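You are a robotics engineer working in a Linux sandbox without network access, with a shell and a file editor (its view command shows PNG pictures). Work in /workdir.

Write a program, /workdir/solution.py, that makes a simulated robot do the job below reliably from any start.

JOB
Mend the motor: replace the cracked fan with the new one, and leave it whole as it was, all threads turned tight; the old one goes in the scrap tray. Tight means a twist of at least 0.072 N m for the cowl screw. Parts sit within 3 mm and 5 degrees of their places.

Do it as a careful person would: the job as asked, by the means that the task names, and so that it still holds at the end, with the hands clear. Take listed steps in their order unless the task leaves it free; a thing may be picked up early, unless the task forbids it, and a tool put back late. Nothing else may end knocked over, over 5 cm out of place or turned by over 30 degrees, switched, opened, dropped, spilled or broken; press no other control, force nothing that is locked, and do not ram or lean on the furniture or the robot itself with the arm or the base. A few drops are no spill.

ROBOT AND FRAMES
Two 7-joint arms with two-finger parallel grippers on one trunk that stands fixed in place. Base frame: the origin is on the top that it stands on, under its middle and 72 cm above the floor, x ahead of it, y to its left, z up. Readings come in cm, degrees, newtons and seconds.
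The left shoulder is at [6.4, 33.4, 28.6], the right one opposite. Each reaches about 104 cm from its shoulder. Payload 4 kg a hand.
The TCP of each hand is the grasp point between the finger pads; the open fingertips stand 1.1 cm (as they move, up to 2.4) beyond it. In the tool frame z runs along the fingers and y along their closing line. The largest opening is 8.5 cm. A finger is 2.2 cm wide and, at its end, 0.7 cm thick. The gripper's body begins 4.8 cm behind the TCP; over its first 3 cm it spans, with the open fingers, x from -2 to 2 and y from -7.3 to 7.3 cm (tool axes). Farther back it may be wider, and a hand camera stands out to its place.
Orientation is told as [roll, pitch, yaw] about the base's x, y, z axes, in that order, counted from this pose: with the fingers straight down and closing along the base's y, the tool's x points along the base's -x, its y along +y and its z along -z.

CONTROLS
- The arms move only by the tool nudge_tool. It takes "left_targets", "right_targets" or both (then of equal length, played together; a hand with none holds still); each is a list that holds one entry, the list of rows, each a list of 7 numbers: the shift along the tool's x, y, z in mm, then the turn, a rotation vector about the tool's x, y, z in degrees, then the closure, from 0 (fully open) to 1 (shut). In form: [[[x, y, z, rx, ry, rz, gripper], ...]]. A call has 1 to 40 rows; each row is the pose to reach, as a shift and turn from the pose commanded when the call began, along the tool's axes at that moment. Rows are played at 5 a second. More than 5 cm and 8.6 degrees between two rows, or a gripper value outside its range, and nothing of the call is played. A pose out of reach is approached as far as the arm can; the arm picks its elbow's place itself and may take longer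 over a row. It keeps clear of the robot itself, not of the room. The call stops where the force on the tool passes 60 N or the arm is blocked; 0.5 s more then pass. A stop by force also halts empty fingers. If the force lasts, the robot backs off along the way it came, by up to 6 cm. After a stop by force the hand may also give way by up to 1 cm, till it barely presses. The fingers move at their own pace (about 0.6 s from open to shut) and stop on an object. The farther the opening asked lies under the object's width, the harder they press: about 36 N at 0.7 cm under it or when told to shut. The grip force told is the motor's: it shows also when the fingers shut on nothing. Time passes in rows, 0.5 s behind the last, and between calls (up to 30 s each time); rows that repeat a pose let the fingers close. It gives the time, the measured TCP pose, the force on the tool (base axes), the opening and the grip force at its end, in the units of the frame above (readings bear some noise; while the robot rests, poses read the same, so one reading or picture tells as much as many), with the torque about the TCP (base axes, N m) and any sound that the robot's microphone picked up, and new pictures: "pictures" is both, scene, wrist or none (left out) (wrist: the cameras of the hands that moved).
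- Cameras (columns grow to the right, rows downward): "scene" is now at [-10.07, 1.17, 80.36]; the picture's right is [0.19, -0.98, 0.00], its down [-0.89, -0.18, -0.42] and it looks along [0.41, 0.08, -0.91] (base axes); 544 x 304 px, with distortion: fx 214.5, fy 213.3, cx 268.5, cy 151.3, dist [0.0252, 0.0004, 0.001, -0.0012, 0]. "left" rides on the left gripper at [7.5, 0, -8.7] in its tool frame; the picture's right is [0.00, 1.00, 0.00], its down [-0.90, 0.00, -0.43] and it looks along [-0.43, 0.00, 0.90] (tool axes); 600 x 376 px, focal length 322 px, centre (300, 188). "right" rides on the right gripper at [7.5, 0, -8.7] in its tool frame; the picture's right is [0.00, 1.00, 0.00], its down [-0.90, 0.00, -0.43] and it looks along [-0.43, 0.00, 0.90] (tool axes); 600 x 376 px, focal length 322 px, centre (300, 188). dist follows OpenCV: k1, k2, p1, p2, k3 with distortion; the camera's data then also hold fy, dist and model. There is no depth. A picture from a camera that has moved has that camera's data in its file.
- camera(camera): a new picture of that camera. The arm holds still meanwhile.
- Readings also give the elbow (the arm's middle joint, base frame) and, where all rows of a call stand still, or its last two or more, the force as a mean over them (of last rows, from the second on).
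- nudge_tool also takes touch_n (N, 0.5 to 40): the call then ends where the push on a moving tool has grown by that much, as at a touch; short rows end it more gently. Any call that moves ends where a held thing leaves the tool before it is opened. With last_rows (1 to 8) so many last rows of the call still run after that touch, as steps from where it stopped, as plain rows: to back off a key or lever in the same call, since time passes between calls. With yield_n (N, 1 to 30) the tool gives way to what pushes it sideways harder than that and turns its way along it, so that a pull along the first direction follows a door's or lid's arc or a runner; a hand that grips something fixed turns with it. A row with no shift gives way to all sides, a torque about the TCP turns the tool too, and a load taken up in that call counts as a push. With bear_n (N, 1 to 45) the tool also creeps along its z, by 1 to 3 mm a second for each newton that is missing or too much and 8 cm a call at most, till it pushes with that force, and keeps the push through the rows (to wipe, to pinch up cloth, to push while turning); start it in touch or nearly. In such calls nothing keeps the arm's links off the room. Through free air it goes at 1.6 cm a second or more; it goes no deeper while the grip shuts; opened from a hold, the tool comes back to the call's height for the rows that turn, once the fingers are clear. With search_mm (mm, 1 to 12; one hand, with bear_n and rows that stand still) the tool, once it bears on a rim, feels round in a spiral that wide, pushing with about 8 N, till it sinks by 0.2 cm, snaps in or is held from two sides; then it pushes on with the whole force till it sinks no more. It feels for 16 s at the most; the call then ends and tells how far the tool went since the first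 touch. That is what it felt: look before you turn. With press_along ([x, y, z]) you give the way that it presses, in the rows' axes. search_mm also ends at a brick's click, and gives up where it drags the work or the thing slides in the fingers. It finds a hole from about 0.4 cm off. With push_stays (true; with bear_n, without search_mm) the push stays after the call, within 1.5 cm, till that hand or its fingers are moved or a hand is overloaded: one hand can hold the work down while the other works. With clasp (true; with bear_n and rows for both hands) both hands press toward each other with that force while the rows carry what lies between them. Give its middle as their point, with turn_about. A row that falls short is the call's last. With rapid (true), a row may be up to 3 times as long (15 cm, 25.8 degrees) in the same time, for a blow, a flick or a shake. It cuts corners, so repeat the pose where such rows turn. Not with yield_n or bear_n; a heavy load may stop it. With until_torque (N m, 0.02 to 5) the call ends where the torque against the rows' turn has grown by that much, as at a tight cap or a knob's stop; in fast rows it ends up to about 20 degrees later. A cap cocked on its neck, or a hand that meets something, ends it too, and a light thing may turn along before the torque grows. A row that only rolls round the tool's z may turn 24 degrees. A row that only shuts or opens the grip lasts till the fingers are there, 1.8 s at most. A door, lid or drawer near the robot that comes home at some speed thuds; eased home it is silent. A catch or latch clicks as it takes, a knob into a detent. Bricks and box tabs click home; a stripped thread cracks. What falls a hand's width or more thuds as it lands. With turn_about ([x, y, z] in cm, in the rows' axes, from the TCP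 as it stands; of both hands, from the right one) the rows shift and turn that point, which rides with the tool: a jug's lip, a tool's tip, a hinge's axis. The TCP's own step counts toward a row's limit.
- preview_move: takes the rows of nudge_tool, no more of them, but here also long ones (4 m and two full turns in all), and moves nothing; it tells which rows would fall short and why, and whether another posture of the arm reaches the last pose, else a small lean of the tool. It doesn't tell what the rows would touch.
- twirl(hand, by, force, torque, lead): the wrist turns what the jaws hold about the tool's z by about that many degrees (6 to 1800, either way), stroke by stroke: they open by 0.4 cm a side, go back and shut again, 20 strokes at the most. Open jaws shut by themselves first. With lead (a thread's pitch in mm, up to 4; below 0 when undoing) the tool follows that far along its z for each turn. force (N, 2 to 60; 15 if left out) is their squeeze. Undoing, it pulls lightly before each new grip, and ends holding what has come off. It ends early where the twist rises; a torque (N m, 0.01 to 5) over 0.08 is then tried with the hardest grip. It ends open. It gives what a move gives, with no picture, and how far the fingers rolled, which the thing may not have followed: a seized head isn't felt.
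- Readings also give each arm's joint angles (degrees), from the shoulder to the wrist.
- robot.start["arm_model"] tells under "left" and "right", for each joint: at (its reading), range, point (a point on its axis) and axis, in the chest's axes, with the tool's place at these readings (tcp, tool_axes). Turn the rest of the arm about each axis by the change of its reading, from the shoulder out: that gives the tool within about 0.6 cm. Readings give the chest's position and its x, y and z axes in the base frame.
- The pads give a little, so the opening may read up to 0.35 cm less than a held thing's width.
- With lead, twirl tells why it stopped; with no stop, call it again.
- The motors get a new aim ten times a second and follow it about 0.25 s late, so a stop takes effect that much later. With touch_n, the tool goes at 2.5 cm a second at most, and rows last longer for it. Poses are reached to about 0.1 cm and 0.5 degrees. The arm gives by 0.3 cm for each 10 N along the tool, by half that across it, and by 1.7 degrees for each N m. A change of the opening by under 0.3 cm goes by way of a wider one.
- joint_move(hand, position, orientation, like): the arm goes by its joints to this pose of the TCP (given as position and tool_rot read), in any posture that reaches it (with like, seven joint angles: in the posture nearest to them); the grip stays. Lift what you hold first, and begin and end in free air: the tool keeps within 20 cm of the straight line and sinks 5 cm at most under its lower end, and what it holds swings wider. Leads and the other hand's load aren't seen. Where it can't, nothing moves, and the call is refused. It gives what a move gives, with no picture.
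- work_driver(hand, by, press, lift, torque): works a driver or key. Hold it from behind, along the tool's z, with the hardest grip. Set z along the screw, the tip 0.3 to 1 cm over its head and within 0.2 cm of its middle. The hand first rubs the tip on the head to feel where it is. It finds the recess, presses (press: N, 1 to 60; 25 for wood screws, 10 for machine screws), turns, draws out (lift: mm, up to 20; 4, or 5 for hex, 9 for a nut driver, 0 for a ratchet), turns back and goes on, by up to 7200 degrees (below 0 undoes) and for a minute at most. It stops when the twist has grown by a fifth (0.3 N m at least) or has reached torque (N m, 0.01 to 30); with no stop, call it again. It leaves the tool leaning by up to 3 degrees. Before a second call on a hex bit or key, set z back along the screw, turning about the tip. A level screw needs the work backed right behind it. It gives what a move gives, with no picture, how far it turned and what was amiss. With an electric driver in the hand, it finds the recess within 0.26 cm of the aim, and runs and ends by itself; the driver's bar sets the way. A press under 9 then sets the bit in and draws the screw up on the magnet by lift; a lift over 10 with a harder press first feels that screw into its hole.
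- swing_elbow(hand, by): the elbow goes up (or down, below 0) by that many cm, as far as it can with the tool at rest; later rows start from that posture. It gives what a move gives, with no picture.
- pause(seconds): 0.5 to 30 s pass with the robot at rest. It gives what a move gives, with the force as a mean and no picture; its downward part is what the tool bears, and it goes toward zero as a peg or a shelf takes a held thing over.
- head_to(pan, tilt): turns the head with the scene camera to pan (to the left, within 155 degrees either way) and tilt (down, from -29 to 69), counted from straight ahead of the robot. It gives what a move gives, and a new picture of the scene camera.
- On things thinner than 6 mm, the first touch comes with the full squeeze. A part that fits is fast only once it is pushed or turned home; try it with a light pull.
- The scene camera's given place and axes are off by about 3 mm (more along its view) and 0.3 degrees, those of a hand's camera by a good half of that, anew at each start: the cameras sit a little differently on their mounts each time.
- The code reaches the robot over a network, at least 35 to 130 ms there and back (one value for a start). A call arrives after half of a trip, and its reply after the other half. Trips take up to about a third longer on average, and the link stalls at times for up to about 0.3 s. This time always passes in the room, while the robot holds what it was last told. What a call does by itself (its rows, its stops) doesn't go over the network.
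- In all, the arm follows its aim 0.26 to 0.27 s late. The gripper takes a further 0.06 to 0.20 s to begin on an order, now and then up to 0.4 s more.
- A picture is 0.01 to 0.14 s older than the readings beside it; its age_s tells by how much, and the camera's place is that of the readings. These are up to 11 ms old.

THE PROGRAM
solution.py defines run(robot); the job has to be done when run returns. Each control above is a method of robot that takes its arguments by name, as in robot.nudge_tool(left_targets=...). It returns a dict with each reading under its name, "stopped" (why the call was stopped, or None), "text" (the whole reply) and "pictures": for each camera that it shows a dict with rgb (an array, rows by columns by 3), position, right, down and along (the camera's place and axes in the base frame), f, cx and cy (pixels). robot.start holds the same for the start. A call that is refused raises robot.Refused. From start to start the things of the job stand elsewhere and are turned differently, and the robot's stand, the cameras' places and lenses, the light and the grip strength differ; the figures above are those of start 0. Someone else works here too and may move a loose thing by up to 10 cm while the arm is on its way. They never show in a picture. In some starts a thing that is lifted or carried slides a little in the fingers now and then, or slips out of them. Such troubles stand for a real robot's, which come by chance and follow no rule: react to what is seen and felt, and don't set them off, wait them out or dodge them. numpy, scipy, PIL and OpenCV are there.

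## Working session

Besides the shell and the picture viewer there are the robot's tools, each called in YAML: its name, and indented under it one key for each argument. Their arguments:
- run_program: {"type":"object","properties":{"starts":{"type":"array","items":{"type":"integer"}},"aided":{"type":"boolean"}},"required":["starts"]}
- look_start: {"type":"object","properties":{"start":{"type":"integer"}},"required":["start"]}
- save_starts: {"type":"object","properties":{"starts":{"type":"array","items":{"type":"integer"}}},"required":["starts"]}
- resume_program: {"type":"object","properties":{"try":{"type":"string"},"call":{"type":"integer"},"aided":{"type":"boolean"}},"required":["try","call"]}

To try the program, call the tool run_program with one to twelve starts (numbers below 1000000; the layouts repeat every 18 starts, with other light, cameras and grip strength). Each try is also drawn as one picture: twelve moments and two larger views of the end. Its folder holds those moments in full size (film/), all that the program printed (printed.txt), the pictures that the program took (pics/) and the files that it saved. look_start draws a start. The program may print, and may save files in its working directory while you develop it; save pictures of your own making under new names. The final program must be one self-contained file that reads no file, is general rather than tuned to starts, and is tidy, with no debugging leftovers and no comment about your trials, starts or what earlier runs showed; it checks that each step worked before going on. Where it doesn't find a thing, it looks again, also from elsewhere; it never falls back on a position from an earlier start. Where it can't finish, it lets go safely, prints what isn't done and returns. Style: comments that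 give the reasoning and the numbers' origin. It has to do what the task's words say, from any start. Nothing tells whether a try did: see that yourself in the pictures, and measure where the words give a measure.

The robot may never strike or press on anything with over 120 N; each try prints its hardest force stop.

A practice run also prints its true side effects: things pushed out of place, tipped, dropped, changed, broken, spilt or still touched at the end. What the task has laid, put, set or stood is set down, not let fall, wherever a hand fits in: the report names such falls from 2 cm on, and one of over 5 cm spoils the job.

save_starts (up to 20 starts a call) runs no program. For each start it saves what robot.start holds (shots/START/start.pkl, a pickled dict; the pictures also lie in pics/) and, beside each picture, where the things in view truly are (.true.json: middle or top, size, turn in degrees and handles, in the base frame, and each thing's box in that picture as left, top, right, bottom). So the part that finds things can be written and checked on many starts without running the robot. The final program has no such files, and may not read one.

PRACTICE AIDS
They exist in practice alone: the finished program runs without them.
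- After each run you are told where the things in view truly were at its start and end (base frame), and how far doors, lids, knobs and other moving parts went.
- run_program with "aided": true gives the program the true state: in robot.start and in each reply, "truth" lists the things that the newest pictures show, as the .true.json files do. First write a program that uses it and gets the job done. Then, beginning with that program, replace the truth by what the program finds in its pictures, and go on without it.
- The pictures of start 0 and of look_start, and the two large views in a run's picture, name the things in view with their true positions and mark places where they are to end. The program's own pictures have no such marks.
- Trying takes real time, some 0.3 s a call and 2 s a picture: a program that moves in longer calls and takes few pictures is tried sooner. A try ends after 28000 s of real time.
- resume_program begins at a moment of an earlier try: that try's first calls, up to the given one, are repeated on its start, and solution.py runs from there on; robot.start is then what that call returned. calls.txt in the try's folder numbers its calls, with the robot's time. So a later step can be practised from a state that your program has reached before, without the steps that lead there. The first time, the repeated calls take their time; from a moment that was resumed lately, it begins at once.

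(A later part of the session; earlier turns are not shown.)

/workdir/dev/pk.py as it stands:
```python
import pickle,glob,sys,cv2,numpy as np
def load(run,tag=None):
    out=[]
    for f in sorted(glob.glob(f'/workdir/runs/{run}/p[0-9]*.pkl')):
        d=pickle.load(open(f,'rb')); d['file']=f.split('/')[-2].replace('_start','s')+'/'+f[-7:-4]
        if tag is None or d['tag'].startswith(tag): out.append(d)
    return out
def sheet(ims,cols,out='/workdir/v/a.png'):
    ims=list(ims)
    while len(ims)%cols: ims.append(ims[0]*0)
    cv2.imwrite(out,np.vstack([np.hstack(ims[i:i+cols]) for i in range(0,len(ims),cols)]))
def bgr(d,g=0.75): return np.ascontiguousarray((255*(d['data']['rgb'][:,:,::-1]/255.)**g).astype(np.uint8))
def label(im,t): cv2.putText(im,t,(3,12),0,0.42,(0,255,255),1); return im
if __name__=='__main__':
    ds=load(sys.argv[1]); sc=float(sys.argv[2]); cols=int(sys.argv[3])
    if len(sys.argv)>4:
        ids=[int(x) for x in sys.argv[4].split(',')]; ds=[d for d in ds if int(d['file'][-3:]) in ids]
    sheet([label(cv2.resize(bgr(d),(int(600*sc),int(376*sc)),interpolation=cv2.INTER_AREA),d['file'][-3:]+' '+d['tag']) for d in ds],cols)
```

```bash
cd /workdir; cat src/d_arm.py
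```

```text
# ---------------------------------------------------------------------------------------- arms

# From arm_model: the links' lengths up to the TCP. An elbow that bends by 2 to 145 degrees keeps
# the wrist 24.3 to 73.5 cm from the shoulder.
UPPER_ARM, FOREARM, HAND_LENGTH = 42.1, 31.4, 31.0
NEAREST, FARTHEST = 24.3, 73.5
TOP_HEIGHT = 49.0       # higher up, the wrist can't keep the fingers pointing down
FINGER_DEPTH = 2.4      # the fingertips stand up to this far beyond the TCP
CAMERA_OUT = 10.5       # how far the hand camera sticks out sideways ...
CAMERA_UP = 6.0         # ... from this far above the TCP on
WIDEST = 8.5
LEVEL_TOOL = np.diag([-1.0, 1.0, -1.0])     # the tool's axes at roll, pitch and yaw 0


class Arm:
    """One arm. It works with the elbow up and the fingers down, so that its posture follows from
    the TCP's place and the hand's heading alone."""

    def __init__(self, job, name):
        self.job, self.robot, self.name = job, job.robot, name
        start = job.robot.start
        model = start['arm_model'][name]
        chest = Pose(start['chest position'], np.array(start['chest axes']).T)
        joints = chest(model['point'])
        self.shoulder = np.array([joints[0, 0], joints[0, 1], joints[1, 2]])
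        self.swing_sign = np.sign(model['axis'][0][2])  # +1: joint 1 counts as bearings do
        self.closure = 0.0
        self.load = None        # the kind of part in the fingers ...
        self.grip = None        # ... and its frame in the tool's frame
        self.mount = np.zeros(6)
        self.calibrated = False

    def read(self, what):
        return np.array(self.job.readings[f'{self.name}_{what}'])

    @property
    def pose(self):
        turn = Rotation.from_euler('xyz', self.read('tool_rot'), degrees=True).as_matrix()
        return Pose(self.read('position'), turn @ LEVEL_TOOL)

    def bearing(self, p):
        return angle_of(np.asarray(p) - self.shoulder)

    def twist(self, pose):
        """The last joint's angle in this pose; it is 0 with the camera away from the shoulder."""
        return wrap(pose.heading - self.bearing(pose.p))

    def slack(self, pose):
        """By how many cm the pose is within reach."""
        span = np.linalg.norm(pose([0, 0, -HAND_LENGTH]) - self.shoulder)
        return min(span - NEAREST, FARTHEST - span)

    def leaning(self, p, heading):
        """The most upright pose at p that is within reach: a lean moves the wrist in or out."""
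        axis = direction(self.bearing(p) + 90)
        for tilt in sorted(np.arange(-24.0, 25.0), key=abs):
            pose = hanging(p, heading, axis * tilt)
            if self.slack(pose) >= 1.0:
                return pose
        return hanging(p, heading)

    def nudge(self, rows, **options):
        rows = [[float(x) for x in row] + [self.closure] for row in rows]
        reply = self.job.call('nudge_tool', **{f'{self.name}_targets': [rows]}, **options)
        if self.load and self.read('width') < self.load.width - 1.0:
            raise Slipped(self)
        return reply

    def rows_to(self, poses):
        steps = [self.pose.inverse() @ pose for pose in poses]
        return [np.r_[step.p * 10, rotation_vector(step.R)] for step in steps]

    def follow(self, path, stride=4.0, **options):
        """Goes through the poses of path in even rows, with short ones at both ends so that
        nothing jerks. Returns why it was stopped, if it was."""
        path = [self.pose] + list(path)
        steps = [a.inverse() @ b for a, b in zip(path, path[1:])]
        turns = [rotation_vector(step.R) for step in steps]
        # Rows may differ by 5 cm and 8.6 degrees; 7 degrees leave room for the pose's error.
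        marks = np.cumsum([0] + [max(np.linalg.norm(step.p) / stride, np.linalg.norm(turn) / 7, 1e-6)
                                 for step, turn in zip(steps, turns)])
        count = int(np.ceil(marks[-1]))
        paces = np.ones(count) if count < 3 else np.r_[0.35, np.ones(count), 0.35]
        poses = []
        for mark in np.cumsum(paces) / paces.sum() * marks[-1]:
            i = min(np.searchsorted(marks, mark) - 1, len(steps) - 1)
            share = (mark - marks[i]) / (marks[i + 1] - marks[i])
            poses.append(path[i].changed(np.r_[steps[i].p, turns[i]] * share))
        # 24 rows turn by less than half a turn, so a rotation vector can't be taken the other way.
        for part in np.array_split(np.arange(len(poses)), np.ceil(len(poses) / 24)):
            stopped = self.nudge(self.rows_to([poses[i] for i in part]), **options)['stopped']
            if stopped:
                return stopped
        return None

    def is_at(self, pose):
        miss = self.pose.inverse() @ pose
        return np.linalg.norm(miss.p) < 1.5 and np.linalg.norm(rotation_vector(miss.R)) < 5

    def move(self, *path, stride=4.0):
        """A move through free air, which has to arrive. A low elbow may be in the trunk's way."""
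        stopped = self.follow(path, stride)
        if not stopped and not self.is_at(path[-1]) and apart(self.pose.p, path[-1].p) < 3:
            self.raise_elbow()
            stopped = self.follow(path[-1:], stride)
        if stopped or not self.is_at(path[-1]):
            raise Trouble(f'the {self.name} arm did not arrive ({stopped or "out of reach"})')

    def rise(self, by, stride=4.0):
        self.move(self.pose.shifted(UP * by), stride=stride)

    def settle(self, goal, point=(0, 0, 0), within=0.06):
        """Brings a point that rides with the tool to where goal has it. Poses are reached to
        0.1 cm and 0.5 degrees only, but are read far better, so the miss is sent again. Small
        errors of angle are made up for by a shift, as the joints don't follow tiny turns."""
        for _ in range(6):
            now = self.pose
            miss = goal(point) - now(point)
            if np.linalg.norm(rotation_vector(now.R.T @ goal.R)) > 0.8 or np.linalg.norm(miss) > 1:
                self.follow([goal])
            elif np.linalg.norm(miss * [1, 1, 0.4]) > within:
                self.follow([now.shifted(miss)])
            else:
                break

    def feel(self, shift, newtons, stride=0.2):
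        """Goes along shift in short rows till something is touched. Returns whether it was."""
        return bool(self.follow([self.pose.shifted(shift)], stride, touch_n=newtons))

    def bear(self, newtons, rows, roll=0.0, **options):
        """Presses along the tool's z for so many rows, rolling by roll degrees in each."""
        return self.nudge([[0, 0, 0, 0, 0, roll * (i + 1)] for i in range(rows)],
                          bear_n=newtons, **options)

    def open_to(self, width):
        self.load = self.grip = None
        self.closure = 1 - width / WIDEST
        self.nudge([np.zeros(6)] * 2)

    def shut(self):
        self.closure = 1.0
        self.nudge([np.zeros(6)] * 2)
        return self.read('width')

    def raise_elbow(self):
        """With the hand near the shoulder, the elbow creeps sideways and down toward the trunk."""
        span = self.pose([0, 0, -HAND_LENGTH]) - self.shoulder
        length = np.linalg.norm(span)
        bend = np.arccos(min((UPPER_ARM ** 2 + length ** 2 - FOREARM ** 2) / (2 * UPPER_ARM * length), 1))
        highest = self.shoulder[2] + UPPER_ARM * np.sin(np.arcsin(span[2] / length) + bend)
        if highest - self.read('elbow')[2] > 3.0:
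            self.job.call('swing_elbow', hand=self.name, by=25)

    def straighten(self):
        """Brings the arm into the plane through its shoulder and hand, with the last joint in the
        middle of its range. Left to itself the arm twists its upper arm and may end at a joint's
        limit. This is done high up, as a move by the joints may sag by 5 cm."""
        now = self.pose
        height = min(max(now.p[2], 40.0 + (self.grip.p[2] if self.load else 0)), TOP_HEIGHT)
        self.follow([now.shifted(UP * (height - now.p[2]))])
        bearing = self.bearing(now.p)
        # Close to the shoulder the joints may find no way; further out they do.
        for out in (0, 6, 12):
            goal = self.leaning(np.r_[now.p[:2], height] + out * direction(bearing), bearing)
            turn = Rotation.from_matrix(goal.R @ LEVEL_TOOL).as_euler('xyz', degrees=True)
            try:
                self.job.call('joint_move', hand=self.name, position=goal.p.tolist(), orientation=turn.tolist(),
                              like=[float(self.swing_sign * bearing), 5, 0, 85, 0, 90, 0])
                return
            except self.robot.Refused:
                continue

    def route(self, start, end):
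        """Points from start to end: the straight line, bent round the trunk and the shoulders."""
        line = np.linspace(start, end, int(apart(start, end) / 1.5) + 5)
        for centre, radius in self.job.pillars():
            radius = min(radius, apart(start, centre), apart(end, centre))
            if apart(line, centre).min() < radius - 0.2:
                inside = np.flatnonzero(apart(line, centre) < radius - 0.1)
                first, last = angle_of(line[[inside[0] - 1, inside[-1] + 1]] - centre)
                # The first joint can't pass straight behind, so round the own shoulder no wrap.
                swing = last - first if centre is self.shoulder else wrap(last - first)
                arc = [centre + radius * direction(first + swing * share)
                       for share in np.linspace(0, 1, int(abs(swing) / 6) + 2)]
                line = np.vstack([line[:inside[0]], arc, line[inside[-1] + 1:]])
        return line

    def travel(self, goal):
        """Up, across at the least height that clears all on the way, and down to goal."""
        self.job.make_way(self, self.route(self.pose.p, goal.p))
        joints = np.abs(self.read('joint angles'))
        # Joints 3 and 7 end at 175 degrees. A load is swung about only where it has to be.
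        if joints[2] > (110 if self.load else 60) or max(joints[6], abs(self.twist(self.pose))) > 150:
            self.straighten()
        now = self.pose
        line = self.route(now.p, goal.p)
        top = self.job.bench.top_near
        height = max(top(line, 8.0) + FINGER_DEPTH, top(line, CAMERA_OUT + 1.5) - CAMERA_UP)
        if self.load:
            height = max(height, top(line, self.load.radius + 1.5) + self.grip.p[2] + 0.6)
        height = min(height + 2.0, TOP_HEIGHT)
        path = [now.shifted(UP * max(height - now.p[2], 0))]
        for share, p in zip(np.linspace(0, 1, len(line)), line):
            z = np.interp(share, [0, 1], [path[0].p[2], max(goal.p[2], height)])
            heading = self.bearing(p) + np.interp(share, [0, 1], [self.twist(now), self.twist(goal)])
            pose = hanging([p[0], p[1], z], heading, now.lean + share * (goal.lean - now.lean))
            path.append(pose if self.slack(pose) >= 1.0 else self.leaning(pose.p, heading))
        self.move(*path, goal, stride=3.0 if self.load else 4.5)
        self.raise_elbow()
```

```bash
cd /workdir; head -c 29000 src/e_job.py
```

```text
# ---------------------------------------------------------------------- finding and handling

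def is_home(pose, seat, turn=4.0):
    """Whether a part sits where it belongs. The job allows 0.3 cm and 5 degrees."""
    miss = seat.inverse() @ pose
    return (np.linalg.norm(miss.p) < 0.3 and np.linalg.norm(miss.lean) < 4
            and abs(wrap(miss.heading, 180)) < turn)


class Workplace:
    """The robot at its bench: what it knows of the things there, and how it handles them."""

    def __init__(self, robot):
        self.robot, self.readings = robot, robot.start
        self.arms = [Arm(self, 'left'), Arm(self, 'right')]
        self.trunk = np.array(robot.start['chest position'])
        self.bench = Bench()
        self.pictures = []
        self.where = {}         # kind: its pose as last seen or left
        self.making_way = False

    def call(self, control, **arguments):
        reply = getattr(self.robot, control)(**arguments)
        if 'left_position' in reply:
            self.readings = reply
        return reply

    @property
    def motor(self):
        return self.where[MOTOR]

    def note(self, kind, pose):
        self.where[kind] = pose
        self.bench.things[kind.name] = (pose.p, kind.radius, pose.p[2] + kind.height)

    def other(self, arm):
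        return self.arms[arm is self.arms[0]]

    # Choosing hands and headings.

    def pillars(self):
        """Trunk and shoulders, with the distance that a passing hand and its camera keep."""
        return [(self.trunk, 16.0)] + [(arm.shoulder, 16.0) for arm in self.arms]

    def discomfort(self, arm, poses):
        """How awkward poses of about one height are: for the last joint, for the reach, and for
        the room that the camera and the gripper's sides have."""
        heights, z = self.bench.heights(), poses[0].p[2]
        lens_room, side_room = self.bench.room(heights > z + CAMERA_UP - 1), self.bench.room(heights > z + 3)
        costs = []
        for pose in poses:
            cost = (arm.twist(pose) / 100) ** 4 + max(0, 2.0 - arm.slack(pose)) + np.linalg.norm(pose.lean) / 8
            lens, sides = pose([CAMERA_OUT - 2, 0, 0]), pose([[0, 5, 0], [0, -5, 0]])
            for centre, _ in self.pillars():
                cost += max(0, 13.0 - apart(lens, centre)) + max(0, 14.0 - apart(pose.p, centre))
            cost += max(0, 7.0 - lens_room[self.bench.index(lens)])
            costs.append(cost + max(0, 4.0 - side_room[self.bench.index(sides)].min()))
        return np.array(costs)

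    def best(self, arm, poses):
        return poses[self.discomfort(arm, poses).argmin()]

    def easiest(self, arm, p):
        return self.best(arm, [arm.leaning(p, heading) for heading in range(0, 360, 15)])

    def hand_for(self, *places, fine=True):
        """The arm that is most at ease at all these places of the TCP. Fine work goes to the one
        whose camera is calibrated, unless that is much worse off."""
        def cost(arm):
            total = -(3.0 if fine else 0.6) * arm.calibrated
            for p in places:
                total += self.discomfort(arm, [self.easiest(arm, p)])[0]
                # Reaching past the trunk brings the forearm close to it.
                total += max(0, 12.0 - apart(np.linspace(arm.shoulder, p, 30), self.trunk).min())
            return total
        return min(self.arms, key=cost)

    def make_way(self, worker, line):
        """Moves the other arm aside if it is near the worker's way, best to where it is out of the
        way of all the work. It isn't parked toward the bench's back, where the wall is."""
        idle = self.other(worker)

        def distance(p, places):
            lanes = np.linspace(worker.shoulder, places, 10).reshape(-1, 3)
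            return apart(np.linspace(idle.shoulder, p, 7)[3:, None], lanes).min()
        now = idle.pose.p
        # Two hands with their cameras need 21 cm between them; 26 leaves a margin.
        if self.making_way or distance(now, line) > 26:
            return
        work = np.vstack([line] + [place for place, _, _ in self.bench.things.values()])
        back = self.bench.back(self.where[MOTOR].p if MOTOR in self.where else line[-1])
        places = [np.r_[(idle.shoulder + 27 * direction(a))[:2], 42.0] for a in range(-150, 151, 10)]
        places = [p for p in places if (p - idle.shoulder) @ back < 3 and apart(p, self.trunk) > 22]
        place = max(places, key=lambda p: min(distance(p, line), 30) + 0.5 * min(distance(p, work), 34)
                    - 0.03 * apart(p, now))
        if distance(place, line) > distance(now, line) + 2:
            self.making_way = True
            try:
                idle.travel(hanging(place, idle.bearing(place)))
            finally:
                self.making_way = False

    # Looking.

    def look(self, arm):
        picture = Picture(self.call('camera', camera=arm.name)['pictures'][arm.name], arm)
        self.pictures.append(picture)
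        if not arm.load:
            self.bench.add(picture)
        return picture

    def look_round(self):
        """Three pictures of the head's camera, which together cover the bench."""
        pictures = [Picture(self.call('head_to', pan=pan, tilt=65)['pictures']['scene']) for pan in (60, -60, 0)]
        for picture in pictures:
            self.bench.add(picture)
        return pictures

    def look_down(self, arm, place, height):
        """A picture from above place. What the hand holds hides the picture's lower part, so a
        laden hand stands back by 4 cm."""
        pose = self.easiest(arm, np.r_[place[:2], height])
        if arm.load:
            pose = arm.leaning(pose([-4, 0, 0]), pose.heading)
        arm.travel(pose)
        return self.look(arm)

    def within_reach(self, arm, p):
        return arm.slack(arm.leaning(p, 0)) >= 1.0 and apart(p, arm.shoulder) > 12 and apart(p, self.trunk) > 10

    def outlooks(self, arm, last):
        """Pictures to search in, from ever more places: the newest ones, the head's, and then the
        hand's from high over the bench, beginning where the thing was last."""
        yield self.pictures[-3:]
        yield self.look_round()
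        places = self.bench.cells[::22, ::22][self.bench.bare[::22, ::22]]
        places = [p for p in [last, *sorted(places, key=lambda p: apart(p, last))]
                  if any(self.within_reach(hand, p + 42 * UP) for hand in ([arm] if arm else self.arms))]
        for place in places[:7]:
            yield [self.look_down(arm or self.hand_for(place + 42 * UP, fine=False), place, 42.0)]

    def locate(self, kind, arm=None):
        """Looks closely at the likeliest places till the thing is found."""
        tried, height = [], max(kind.height + 20, 28 if kind is TRAY else 0)

        def guesses():
            if kind in self.where:
                yield self.where[kind].p
            last = self.where.get(kind) or self.where.get(MOTOR) or self.arms[0].pose
            for pictures in self.outlooks(arm, last.p * [1, 1, 0]):
                found = [spot for picture in pictures for spot in spots(picture, kind.looks, self.trunk, 105)]
                found = [p for _, p in sorted(found, key=lambda spot: -spot[0])
                         if any(self.within_reach(hand, p + height * UP) for hand in ([arm] if arm else self.arms))]
                for _ in range(2):
                    yield from [p for p in found if all(apart(p, q) > 5 for q in tried)][:1]
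        for place in guesses():
            tried.append(place)
            picture = self.look_down(arm or self.hand_for(np.r_[place[:2], kind.height], fine=False), place, height)
            pose = self.sight(kind, picture, place, 14)
            if pose:
                return self.note(kind, pose)
        raise Trouble(f'the {kind.name} is nowhere to be seen')

    def sight(self, kind, picture, near, within):
        """The thing's pose if the picture shows it near there, on the motor or off it."""
        if kind.seat and apart(near, self.motor.p) < 5:
            pose, seat = kind.on_motor(picture, self.motor), self.motor.shifted(UP * kind.seat)
            if pose:
                # The seat is known better than one picture can tell it.
                return standing(seat.p, pose.heading) if is_home(pose, seat, 10) else pose
        return kind.find(picture, near, within)

    def calibrate(self, arm):
        """Fits the motor's place and the error of the camera's mount together. An error of the
        mount turns with the hand while the motor stays, and two heights tell a shift from a
        tilt, so six views give both to about 0.03 cm."""
        motor = self.motor
        pictures = []
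        for height, twist in ((45, 0), (45, 120), (31, 120), (31, 0), (31, -120), (45, -120)):
            arm.travel(arm.leaning(motor.p + UP * height, arm.bearing(motor.p) + twist))
            pictures.append(self.look(arm))
        # A first fit that knows nothing of the mount is a few pixels off in the other views.
        seen = [MOTOR.fitted(picture, [motor], 1.0, MOTOR.give) for picture in pictures]
        pictures = [picture for picture, pose in zip(pictures, seen) if pose]
        if len(pictures) < 4:
            raise Trouble("the motor can't be measured")
        motor = standing(np.median([pose.p for pose in seen if pose], 0), motor.heading)

        def placed(change):
            return [picture.given @ picture.given.changed(change[:6]).inverse() @ motor.changed(change[6:])
                    for picture in pictures]
        # The mount is off by about 0.17 cm and 0.17 degrees.
        change, _ = MOTOR.shape.fit(pictures, placed, np.array([0.17] * 6 + [1, 1, 0, 0, 0, 3]))
        arm.mount, arm.calibrated = change[:6], True
        self.note(MOTOR, motor.changed(change[6:]))

    # Taking and setting down.

    def grasp(self, arm, kind):
        """The hand's pose for holding the thing. The fingers close along the driver's bar and
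        along the cowl's ears, so that the camera sees a pad, or both screws."""
        thing = self.where[kind]
        p = thing([0, 0, kind.grip_height])
        headings = thing.heading + np.array({COWL: (90, 270), DRIVER: (0, 180)}.get(kind, range(0, 360, 18)))
        poses = [hanging(p, heading, thing.lean) for heading in headings]
        if arm.slack(poses[0]) < 1.0:
            poses = [arm.leaning(p, heading) for heading in headings]
        return self.best(arm, poses)

    def approach(self, arm, kind):
        """Goes to 5 cm over the thing until a picture from there shows it just as expected, as
        it may have been moved meanwhile. Returns the pose for holding it."""
        above = UP * (max(kind.height - kind.grip_height, 0) + 5.0)
        for _ in range(6):
            planned = self.grasp(arm, kind)
            arm.closure = 1 - kind.opening / WIDEST
            arm.travel(planned.shifted(above))
            expected = self.where[kind]
            seen = self.sight(kind, self.look(arm), expected.p, 8)
            if not seen:
                self.locate(kind, arm)
                continue
            turn = wrap(seen.heading - expected.heading, 180)
            self.note(kind, seen)
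            if apart(seen([0, 0, kind.grip_height]), planned.p) < 1.0 and abs(turn) < 10:
                lean = planned.lean + seen.lean - expected.lean
                grasp = hanging(seen([0, 0, kind.grip_height]), planned.heading + turn, lean)
                arm.settle(grasp.shifted(above), within=0.1)
                return grasp
        raise Trouble(f"the {kind.name} doesn't stay where it is seen")

    def take(self, arm, kind):
        """Grips the thing and lifts it clear of what it stood on or in."""
        for _ in range(4):
            grasp = self.approach(arm, kind)
            thing = self.where[kind]
            if not arm.feel(grasp.p - arm.pose.p, 8.0, 0.5):
                arm.settle(grasp)
                if abs(arm.shut() - kind.width) < 0.4:
                    break
            arm.open_to(kind.opening + 1.0)
            arm.rise(6.0, 2.0)
        else:
            raise Trouble(f"the {kind.name} can't be gripped")
        arm.load, arm.grip = kind, arm.pose.inverse() @ thing
        # Nothing here weighs over 3 N, so 12 N mean that it is still fastened.
        axis = thing.R[:, 2]
        if arm.feel(axis * 2.0, 12.0, 0.4):
            arm.move(grasp, stride=0.3)
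            self.release(arm, thing)
            raise Stuck(f"the {kind.name} doesn't come off")
        del self.bench.things[kind.name]
        arm.move(arm.pose.shifted(axis * (8.0 if kind is DRIVER else 3.0)), stride=2.0)
        return self.check_grip(arm)

    def check_grip(self, arm):
        """Measures where the load is in the fingers now, as it may have slid."""
        picture = self.look(arm)
        arm.grip = arm.load.held(picture, arm.pose, arm.grip) or arm.grip
        return picture

    def release(self, arm, pose):
        kind = arm.load
        arm.open_to(kind.opening)
        self.note(kind, pose)
        arm.rise(9.0 if kind is DRIVER else 6.0)

    def holding(self, arm, place, headings):
        """The easiest way to have the load upright at place: the load's pose."""
        hand = self.best(arm, [standing(place, heading) @ arm.grip.inverse() for heading in headings])
        return hand @ arm.grip

    def bring(self, arm, pose, above):
        """Carries the load to so many cm over pose, and makes sure of its place in the hand."""
        arm.travel(pose.shifted(UP * above) @ arm.grip.inverse())
        return self.check_grip(arm)

    def aim(self, arm, pose, above):
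        arm.settle(pose.shifted(UP * above) @ arm.grip.inverse(), arm.grip.p)

    def set_down(self, arm, place):
        """Lowers the load till it stands at place. If it meets something before, it is kept.
        Returns whether it was set down."""
        kind = arm.load
        pose = self.holding(arm, place, range(0, 360, 15))
        # At the end of its reach the hand has to lean, and the load lands on its rim first.
        lean = arm.leaning((pose @ arm.grip.inverse()).p, 0).lean
        place = place + UP * kind.radius * np.sin(np.radians(np.linalg.norm(lean)))
        pose = Pose(place, rotation(lean) @ pose.R)
        above = TRAY_HEIGHT + 1.5
        self.bring(arm, pose, above)
        self.aim(arm, pose, above)
        if not arm.feel(-UP * (above - 1.0), 4.0, 0.5):
            arm.feel(-UP * 2.0, 4.0)
        reached = arm.pose @ arm.grip
        if reached.p[2] > place[2] + 0.8:
            arm.rise(6.0, 2.0)
            return False
        self.release(arm, standing(np.r_[reached.p[:2], 0], reached.heading))
        return True

    def insert(self, arm, seat, above):
        """Lowers the load, which has been brought so many cm over its seat, till it is home. Where
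        it is held up, the hand feels round for the way in, or else measures and aims anew."""
        def short():
            return arm.pose(arm.grip.p)[2] - seat.p[2]
        for _ in range(4):
            self.aim(arm, seat, above)
            arm.feel(-UP * (above + 0.5), 4.0)
            if short() > 0.25:
                # The driver runs from a push of 7 N on, its own 3 N included.
                arm.bear(3.0 if arm.load is DRIVER else 6.0, 5, search_mm=3)
                arm.feel(-UP * (short() + 0.5), 4.0)
            if short() <= 0.25:
                return self.release(arm, seat)
            arm.rise(above - short(), 0.5)
            self.check_grip(arm)
        raise Trouble(f"the {arm.load.name} doesn't go home")

    def free_spot(self, arm):
        """A bare place near the motor where the arm is at ease, with room for the cowl (6.8 cm
        from its middle to its ears' ends) and for the hand over it."""
        bench = self.bench
        room, tall = bench.room(~bench.bare), bench.room(bench.heights() > 10)
        reach = apart(bench.cells, arm.shoulder)
        score = 5 * np.minimum(room, 8.5) + 1.5 * np.minimum(tall, 11) - 0.3 * apart(bench.cells, self.motor.p)
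        score -= 0.3 * np.maximum(np.abs(arm.bearing(bench.cells)) - 100, 0)
        score -= 3 * (np.maximum(25 - reach, 0) + np.maximum(reach - 62, 0))
        score -= 3 * np.maximum(19 - apart(bench.cells, self.trunk), 0)
        score -= 3 * np.maximum(22 - apart(bench.cells, self.other(arm).shoulder), 0)
        return bench.cells[np.unravel_index(score.argmax(), score.shape)]

    def after_slip(self, arm):
        """The load has left the fingers. It is looked for under the place where that was noticed."""
        kind, fallen = arm.load, arm.pose @ arm.grip
        print(f'The {kind.name} slipped out of the fingers; picking it up again.')
        z = kind.seat if kind.seat and apart(fallen.p, self.motor.p) < 5 else kind.foot
        self.release(arm, standing(np.r_[fallen.p[:2], z], fallen.heading))
        self.locate(kind, arm)


# ------------------------------------------------------------------------------------- the job

class Job(Workplace):
    """The screws are only undone till they are free. They stay in the cowl's ears and travel with
    it, so they can't get lost and are back over their holes when the cowl is."""

    def survey(self):
        self.pictures = [Picture(self.robot.start['pictures']['scene'])]
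        self.bench.add(self.pictures[0])
        self.pictures += self.look_round()[:2]
        self.locate(MOTOR)
        for side in (1, -1):    # the terminal box is on one of these sides
            self.bench.things[f'box {side}'] = (self.motor([0, 7 * side, 0]), 5.0, 13.0)
        driver = max((spot for picture in self.pictures for spot in spots(picture, DRIVER.looks, self.motor.p, 60)),
                     key=lambda spot: spot[0], default=(0, self.motor.p))[1]
        self.calibrate(self.hand_for(self.motor.p + UP * 17, driver + UP * 19))
        # Nothing is taken apart before all that is needed has been seen.
        views = self.pictures[-6:]
        for kind in (DRIVER, NEW_FAN, TRAY):
            pose = next(filter(None, (kind.find(picture, self.motor.p, 60) for picture in views)), None)
            if pose:
                self.note(kind, pose)
            else:
                self.locate(kind)
        for kind in (COWL, OLD_FAN):
            self.note(kind, self.motor.shifted(UP * kind.seat))

    # The driver.

    def take_driver(self):
        screws = self.motor([[SCREW_OUT, 0, 32], [-SCREW_OUT, 0, 32]])
        arm = self.hand_for(self.where[DRIVER]([0, 0, DRIVER.grip_height]), *screws)
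        picture = self.take(arm, DRIVER)
        self.find_stand(picture, self.where[DRIVER]([0, 0, STAND_TOP - DRIVER.foot]), self.where[DRIVER].heading)
        return arm, picture

    def find_stand(self, picture, near, heading):
        """The stand's hole leaves the bit only 0.15 cm of play, so it is measured whenever the
        bit hangs over it. The driver goes back turned as it was."""
        hole, share = STAND_HOLE.place(picture, [Pose(near * [1, 1, 0])], 25, (1, 1, 0, 0, 0, 0))
        self.stand = standing((hole.p if share > 0.7 else near * [1, 1, 0]) + UP * DRIVER.foot, heading)
        self.bench.things['stand'] = (self.stand.p, 6.2, STAND_TOP)

    def stow_driver(self, arm):
        # From 10 cm up the bit doesn't hide the hole.
        self.find_stand(self.bring(arm, self.stand, 10.0), self.stand.p, self.stand.heading)
        self.insert(arm, self.stand, STAND_TOP + 0.2)
        if not DRIVER.find(self.look(arm), self.stand.p, 2):
            raise Trouble("the driver doesn't stand in its stand")

    def set_way(self, arm, picture, inward):
        """The hand that holds the driver can't reach its bar, and the other hand has no room
        there. So the bar's end is pushed against the end of a lug, which is as high as the bar
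        when the bit's tip is 1.8 cm over the bench."""
        for _ in range(5):
            seen = way_bar(picture, arm.pose @ arm.grip)
            if not seen:
                arm.rise(4.0)       # for another background
                picture = self.check_grip(arm)
                continue
            drives_in, end = seen
            if drives_in == inward:
                return
            # The bar sticks out to 3.2 cm from the axis and has 1 cm to go; it starts 0.8 cm off.
            outward = [side * self.motor.R[:, 0] for side in (1, -1)]
            starts = [standing(self.motor.p + out * (LUG_END + 4.0) + UP * 1.8, angle_of(-out * end) - 90)
                      for out in outward]
            choice = self.discomfort(arm, [start @ arm.grip.inverse() for start in starts]).argmin()
            self.bring(arm, starts[choice], 1.5)
            self.aim(arm, starts[choice], 0.0)
            arm.feel(-outward[choice] * 1.9, 9.0)
            arm.move(starts[choice].shifted(UP * 0.5) @ arm.grip.inverse())
            picture = self.check_grip(arm)
        raise Trouble("the driver's way bar doesn't go over")

    def tip_height(self, arm):
        return arm.pose(arm.grip.p)[2]

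    def onto_screw(self, arm, side, top):
        """Sets the bit into the screw's recess with a push too light to start the driver. The
        bit finds the recess from 0.26 cm off."""
        pose = self.holding(arm, self.motor([side * SCREW_OUT, 0, top]), self.motor.heading + np.arange(0, 360, 30))
        self.bring(arm, pose, 3.6)
        self.aim(arm, pose, 0.6)
        arm.bear(6.0, 5)

    def off_screw(self, arm):
        arm.bear(1.0, 3)
        arm.rise(1.0, 0.25)
        arm.rise(4.0)

    def undo(self, arm, side):
        """A push of 12 N runs the driver. The screw rises by 0.4 cm and then turns on the spot."""
        start = None
        for _ in range(3):
            self.onto_screw(arm, side, SCREW_TOP)
            arm.bear(12.0, 3)
            start = min(start or np.inf, self.tip_height(arm))
            arm.bear(12.0, 30)
            height = self.tip_height(arm)
            self.off_screw(arm)
            if height > min(start + 0.25, SCREW_TOP + 0.3):
                return
        raise Trouble("a cowl screw doesn't come undone")

    def tighten(self, arm, side):
        """Runs the screw in till the twist is 0.15 N m, twice the 0.072 asked, and stops before
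        the bit cams out. Only rows that turn are watched for a twist, so they roll a little.
        A second run, which has to stop at once, and the head's height prove that it is tight."""
        for _ in range(3):
            self.onto_screw(arm, side, SCREW_TOP + 0.5)
            stops = [arm.bear(12.0, rows, 0.2, until_torque=0.15)['stopped'] for rows in (40, 20)]
            tight = 'torque' in (stops[1] or '') and self.tip_height(arm) < SCREW_TOP + 0.15
            self.off_screw(arm)
            if tight:
                return
        raise Trouble("a cowl screw doesn't get tight")

    # The steps. Each can be begun anew after a slip.

    def loosen_screws(self):
        arm, picture = self.take_driver()
        self.set_way(arm, picture, inward=False)
        for side in (1, -1):
            self.undo(arm, side)
        self.stow_driver(arm)

    def remove_cowl(self):
        if apart(self.where[COWL].p, self.motor.p) > 14:
            return      # it has slipped onto the bench, and may as well stay there
        arm = self.hand_for(self.motor.p + UP * 17)
        self.look_down(arm, self.free_spot(arm), 26.0)
        try:
            self.take(arm, COWL)
        except Stuck:
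            self.loosen_screws()
            self.take(arm, COWL)
        self.put_aside(arm)

    def put_aside(self, arm):
        for _ in range(3):
            spot = self.free_spot(arm)
            if self.set_down(arm, spot):
                return
            self.bench.bare[apart(self.bench.cells, spot) < 5] = False
        raise Trouble('there is no free place on the bench')

    def scrap_old_fan(self):
        for _ in range(3):
            arm = self.hand_for(self.where[OLD_FAN]([0, 0, 4]), self.where[TRAY].p + UP * 4, fine=False)
            self.take(arm, OLD_FAN)
            for _ in range(3):
                self.locate(TRAY, arm)
                if self.set_down(arm, self.where[TRAY].p + UP * TRAY_FLOOR):
                    break
            else:
                raise Trouble("the cracked fan doesn't go into the tray")
            if any(score > 0.3 for score, _ in spots(self.look(arm), FAN_IN_TRAY, self.where[OLD_FAN].p, 4)):
                return
        raise Trouble("the cracked fan isn't seen in the tray")

    def mount(self, kind, above):
        """Puts a part on the motor, either way round, from so many cm over its seat."""
        # The fan has more play on its shaft than the job allows, so its turn is checked closely.
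        for turn in (2.5, 2.5, 3.5, 4.5):
            arm = self.hand_for(self.motor.p + UP * 17, self.where[kind]([0, 0, kind.grip_height]))
            self.take(arm, kind)
            seat = self.holding(arm, self.motor.p + UP * kind.seat, self.motor.heading + np.array([0, 180]))
            self.bring(arm, seat, above)
            self.insert(arm, seat, above)
            seen = self.sight(kind, self.look(arm), seat.p, 8)
            if seen and is_home(seen, seat, turn):
                return
            self.note(kind, seen or seat)
        raise Trouble(f"the {kind.name} doesn't sit right")

    def fit_new_fan(self):
        self.mount(NEW_FAN, 2.7)    # 0.5 cm over the shaft's end

    def refit_cowl(self):
        self.mount(COWL, 3.8)       # the screws' tips pass over the fan's hub

    def tighten_screws(self):
        arm, picture = self.take_driver()
        self.set_way(arm, picture, inward=True)
        for side in (1, -1):
            self.tighten(arm, side)
        self.set_way(arm, self.check_grip(arm), inward=False)      # as it was found
        self.stow_driver(arm)
        seen = self.sight(COWL, self.look_down(arm, self.motor.p, 28.0), self.motor.p, 5)
        if not (seen and is_home(seen, self.motor.shifted(UP * COWL.seat))):
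            raise Trouble("the cowl doesn't sit right")

    def persist(self, step):
        for _ in range(5):
            try:
                return step()
            except Slipped as slip:
                self.after_slip(slip.arm)
        raise Trouble('the part keeps slipping out of the fingers')

    def let_go(self):
        """Puts away what a hand still holds. Failing that, it is let go where it touches down."""
        for arm in self.arms:
            try:
                if arm.load:
                    arm.follow([arm.pose.shifted(UP * 5)], 1.0)
                    (self.stow_driver if arm.load is DRIVER else self.put_aside)(arm)
            except (Trouble, Slipped, self.robot.Refused):
                if arm.load:
                    depth, opening = arm.pose(arm.grip.p)[2], arm.load.opening
                    arm.load = None
                    arm.feel(-UP * (depth + 0.5), 4.0, 0.5)
                    arm.open_to(opening)
            arm.follow([arm.pose.shifted(UP * np.clip(35 - arm.pose.p[2], 0, 12))], 2.0)
```

```bash
cd /workdir; cat src/f_run.py; cat dev/log.py; cat dev/base.py; cat dev/s2.py; cat dev/odd.py; ls runs | tail -30; ls dev
```

```text
def run(robot):
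    job = Job(robot)
    steps = [('find the motor, the driver, the new fan and the tray', job.survey),
             ('undo the cowl screws', job.loosen_screws),
             ('take the cowl off', job.remove_cowl),
             ('put the cracked fan in the scrap tray', job.scrap_old_fan),
             ('fit the new fan', job.fit_new_fan),
             ('put the cowl back', job.refit_cowl),
             ('tighten the cowl screws and put the driver back', job.tighten_screws)]
    for number, (_, step) in enumerate(steps):
        try:
            job.persist(step)
        except (Trouble, Slipped, robot.Refused) as trouble:
            print(f'Stopped: {trouble}. Not done:', '; '.join(name for name, _ in steps[number:]))
            job.let_go()
            return
    print('The motor is mended, and the cracked fan is in the scrap tray.')


import pickle, traceback, time
np.set_printoptions(precision=2, suppress=True, linewidth=200)
def _f(pose): return 'None' if pose is None else '%s h%.1f l%s' % (pose.p, pose.heading, pose.lean[:2])
def _wrap(cls, name, text):
    inner = getattr(cls, name)
    def outer(self, *a, **k):
        t = time.process_time()
        r = inner(self, *a, **k)
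        s = text(self, r, *a, **k)
        if s: print('    ' + s + (' (%.1fs)' % (time.process_time() - t) if time.process_time() - t > 1.5 else ''))
        return r
    setattr(cls, name, outer)
_Job = Job
class Job(_Job):
    n = 0; T = {}
    def call(self, control, **a):
        r = _Job.call(self, control, **a)
        for t in r.get('truth', []): self.T[t['name']] = t
        if control in ('camera', 'head_to'):
            cam = a.get('camera', 'scene'); self.n += 1
            arm = {x.name: x for x in self.arms}.get(cam)
            tag = '<'.join(f.name for f in traceback.extract_stack()[::-1] if f.name not in ('call', 'look', 'outer', 'run', 'persist', '<module>', '_run') and 'solution' in f.filename)[:60]
            pickle.dump(dict(tag=tag, cam=cam, data=r['pictures'][cam], truth=r.get('truth'), T=dict(self.T), mount=None if arm is None else arm.mount,
                             read={k: v for k, v in self.readings.items() if k not in ('pictures', 'truth', 'text')},
                             where={k.name: (v.p, v.R) for k, v in self.where.items()}, load=arm and arm.load and arm.load.name,
                             grip=None if arm is None or arm.grip is None else (arm.grip.p, arm.grip.R)), open('p%03d.pkl' % self.n, 'wb'))
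            print('%3d %3.0fs %s %s' % (self.n, self.readings['time_s'], cam[0], tag), *([arm.pose.p.round(1), 'q', arm.read('joint angles').round().astype(int)] if arm else []))
        if control == 'joint_move': print('    straightened', a['hand'], np.round(r[a['hand'] + '_joint angles']))
        if control == 'swing_elbow': print('    elbow up', np.round(r[a['hand'] + '_joint angles']))
        if r.get('stopped'):
            arm = self.arms['right_targets' in a]
            print('    stop:', r['stopped'][:90], arm.pose.p, arm.read('contact_force'))
        odd = [l[:200] for l in r.get('text', '').split('\n') if any(w in l for w in ('reach', 'short', 'sound', 'heard', 'felt', 'search'))]
        if odd: print('    !!', control, odd)
        return r
_wrap(Kind, 'fitted', lambda s, r, *a: None)
_wrap(Kind, 'find', lambda s, r, p, near, within: 'find %s near %s: %s' % (s.name, np.round(near[:2], 1), _f(r)))
_wrap(Kind, 'on_motor', lambda s, r, p, m: 'on_motor %s: %s' % (s.name, _f(r and m.inverse() @ r)))
_wrap(Kind, 'held', lambda s, r, p, h, g: 'held %s: %s' % (s.name, _f(r and g.inverse() @ r)))
_wrap(Workplace, 'calibrate', lambda s, r, arm: 'calibrated %s mount %s motor %s' % (arm.name, arm.mount, _f(s.motor)))
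_wrap(Workplace, 'free_spot', lambda s, r, arm: 'free spot %s' % r)
_wrap(_Job, 'find_stand', lambda s, r, *a: 'stand %s' % _f(s.motor.inverse() @ s.stand))
_wrap(Arm, 'bear', lambda s, r, n, rows, *a, **k: 'bear %s x%d tip %s' % (n, rows, s.job.motor.inverse()(s.pose(s.grip.p))) if n > 1 else None)
_wrap(Arm, 'shut', lambda s, r: 'shut %.2f' % r)
_wb = way_bar
def way_bar(p, d):
    r = _wb(p, d); print('    way', r); return r
_persist = _Job.persist
def persist(self, step):
    print('==', step.__name__)
    try: return _persist(self, step)
    except Exception:
        print(traceback.format_exc()[-900:]); print(self.readings['text'][-700:])
        for a in self.arms: self.look(a)
        raise
    finally:
        h = self.bench.heights(); cv2.imwrite('map_%s.png' % step.__name__, np.hstack([self.bench.bare * 255, h * 9]).astype(np.uint8))
_Job.persist = persist
_run = run
def run(robot):
    import io, contextlib, sys
    buf = io.StringIO()
    class Tee:
        def write(s, x): buf.write(x); f.write(x); f.flush()
        def flush(s): pass
    with open('log.txt', 'w') as f, contextlib.redirect_stdout(Tee()):
        try: _run(robot)
        except Exception: print(traceback.format_exc()[-1200:])
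    L = buf.getvalue().strip().split('\n')
    print('\n'.join([l[:200] for l in L[:-1] if 'slipped' in l or 'Stopped' in l] + [L[-1][:200]]))
import sys,os,pickle,glob
sys.path.insert(0,'/workdir/dev')
from pk import *
for f in ('a_geometry','b_picture','c_vision'):
    p=f'/workdir/src/{f}.py'
    if os.path.exists(p): exec(compile(open(p).read(),p,'exec'))
np.set_printoptions(precision=3,suppress=True,linewidth=200)
RUNS=['019_start7','019_start14','019_start11']+['020_start%d'%i for i in (1,2,3,4,7,8,10,11,12)]
class FakeArm:
    def __init__(s,mount=None,width=8.5): s.mount=np.zeros(6) if mount is None else mount; s.width=width
    def read(s,k): return s.width
def pic_of(d,mount=None): return Picture(d['data'],FakeArm(mount,d['read'][d['cam']+'_width']) if d['cam']!='scene' else None)
def tool(d,cam=None):
    cam=cam or d['cam']; r=d['read']
    return Pose(r[cam+'_position'],Rotation.from_euler('xyz',r[cam+'_tool_rot'],degrees=True).as_matrix()@np.diag([-1.,1,-1]))
def zoom(d,x,y,w,h,s,pts=None,g=0.75,interp=cv2.INTER_CUBIC):
    im=bgr(d,g); M=np.array([[s,0,-(x-w/2)*s],[0,s,-(y-h/2)*s]],float)
    out=cv2.warpAffine(im,M,(int(w*s),int(h*s)),flags=interp)
    for col,P in (pts or []):
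        for p in np.reshape(P,(-1,2)):
            q=M@np.r_[p,1]
            if abs(q).max()<1e4: cv2.circle(out,(int(q[0]*16),int(q[1]*16)),16,col,-1,cv2.LINE_AA,4)
    return label(out,d['file']+' '+d['tag'])
def sample_(img,px):
    sh=px.shape[:-1]; m=px.reshape(-1,1,2).astype(np.float32)
    out=np.concatenate([cv2.remap(img,m[i:i+30000],None,cv2.INTER_LINEAR,borderMode=cv2.BORDER_REPLICATE) for i in range(0,len(m),30000)])
    return out.reshape(sh+img.shape[2:])
CAL=pickle.load(open('/workdir/dev/cal.pkl','rb'))
def rect(pic,pose,z,half,n=600,plane='z'):
    a=np.linspace(-half,half,n); X,Y=np.meshgrid(a,-a)
    P=np.stack([X,Y,0*X+z],-1) if plane=='z' else np.stack([0*X+z[0],X,Y+z[1]],-1)
    return sample_(pic.rgb,pic.project(pose(P)))
def show(im,half,t='',g=0.6):
    im=np.ascontiguousarray((255*(np.clip(im,0,255)[:,:,::-1]/255)**g).astype(np.uint8)); n=len(im)
    for k in range(-int(half),int(half)+1):
        c=int(round((k+half)/(2*half)*(n-1))); cv2.line(im,(c,n//2-4),(c,n//2+4),(0,0,255),1); cv2.line(im,(n//2-4,c),(n//2+4,c),(0,0,255),1)
    return label(im,t)
def drop(arm):
    kind = arm.load; arm.load = None; arm.closure = 1 - (kind.width + 0.6) / WIDEST; arm.nudge([np.zeros(6)] * 4)
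def views(job, arm, p):
    for h in (0, 90):
        arm.travel(arm.leaning(np.r_[p[:2], p[2] + 12], arm.bearing(p) + h)); truth(job, arm, 'cowl')
def snippet(job, arm):
    spot = job.free_spot(arm)
    arm.travel(arm.pose.shifted((spot - arm.pose.p) * [1, 1, 0])); print('drop from', arm.pose(arm.grip.p)); drop(arm)
    views(job, arm, spot)
import sys,re,glob
for f in sorted(glob.glob(f'/workdir/runs/{sys.argv[1]}_start*/log.txt'),key=lambda f:int(re.findall(r'start(\d+)',f)[0])):
    out=[]; last=''; step=''; n=0
    for l in open(f):
        l=l.rstrip()
        if l.startswith('=='): step=l[3:9]
        m=re.match(r' *(\d+) +(\d+)s (\w) (\S*)',l)
        if m and not l.startswith('    '): last=m.group(1)+m.group(3); 
        m=re.match(r'    held (.*): \[(.*?)\] h(\S+) l\[(.*?)\]',l)
        if m:
            p=[float(x) for x in m.group(2).split()]; a=[float(x) for x in m.group(4).split()]+[float(m.group(3))]
            if max(map(abs,p))>0.3 or max(map(abs,a))>2.5: out.append(f'{last} held {m.group(1)} {p} {a}')
        elif 'None' in l and (step!='survey' or 'motor' in l): out.append(last+' '+l.strip()[:50])
        elif 'slipped' in l or 'Stopped' in l: out.append(last+' '+l[:70])
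        elif '!!' in l and 'click' not in l: out.append(last+' '+l.strip()[3:190])
        elif 'stop:' in l and 'as much as was asked' not in l and 'torque grew' not in l: out.append(last+' '+l.strip()[:150])
        elif 'straightened' in l: out.append(last+' str')
        elif re.match(r'    bear (3|6).0 x5',l):
            t=[float(x) for x in l.split('[')[1].split(']')[0].split()]; n+=1
            if abs(abs(t[0])-5.8)>0.22 or abs(t[1])>0.22 or n>4: out.append(last+' '+l.strip())
        elif 'on_motor' in l:
            m=re.search(r'\[(.*?)\] h(\S+) l\[(.*?)\]',l); p=[float(x) for x in m.group(1).split()]
            if abs((float(m.group(2))+90)%180-90)>2 or max(map(abs,p[:2]))>0.2: out.append(last+' '+l.strip())
    print(f.split('/')[-2][4:],'|',' | '.join(out))
021_start0
021_start1
021_start4
022_start10
022_start11
022_start12
022_start13
022_start14
022_start2
022_start3
022_start5
022_start6
022_start7
022_start8
022_start9
023_start3
024_start15
024_start16
024_start17
024_start19
024_start20
024_start21
024_start22
024_start25
024_start26
024_start28
024_start29
024_start30
025_start26
026_start26
base.py
bundle.py
cal.pkl
crop.py
geo.py
kin.py
lib0.py
log.py
lr.sh
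m1.py
m2.py
m3.py
mk.sh
mkres.sh
odd.py
old_aided_solution.py
pk.py
res.py
s1.py
s2.py
shapes.py
sheet.py
stub.py
t1.py
t10.py
t2.py
t3.py
t4.py
t5.py
t6.py
t7.py
t8.py
t9.py
v1.py
v2.py
v3.py
v4.py
v5.py
v6.py
v7.py
v8.py
v9.py
```

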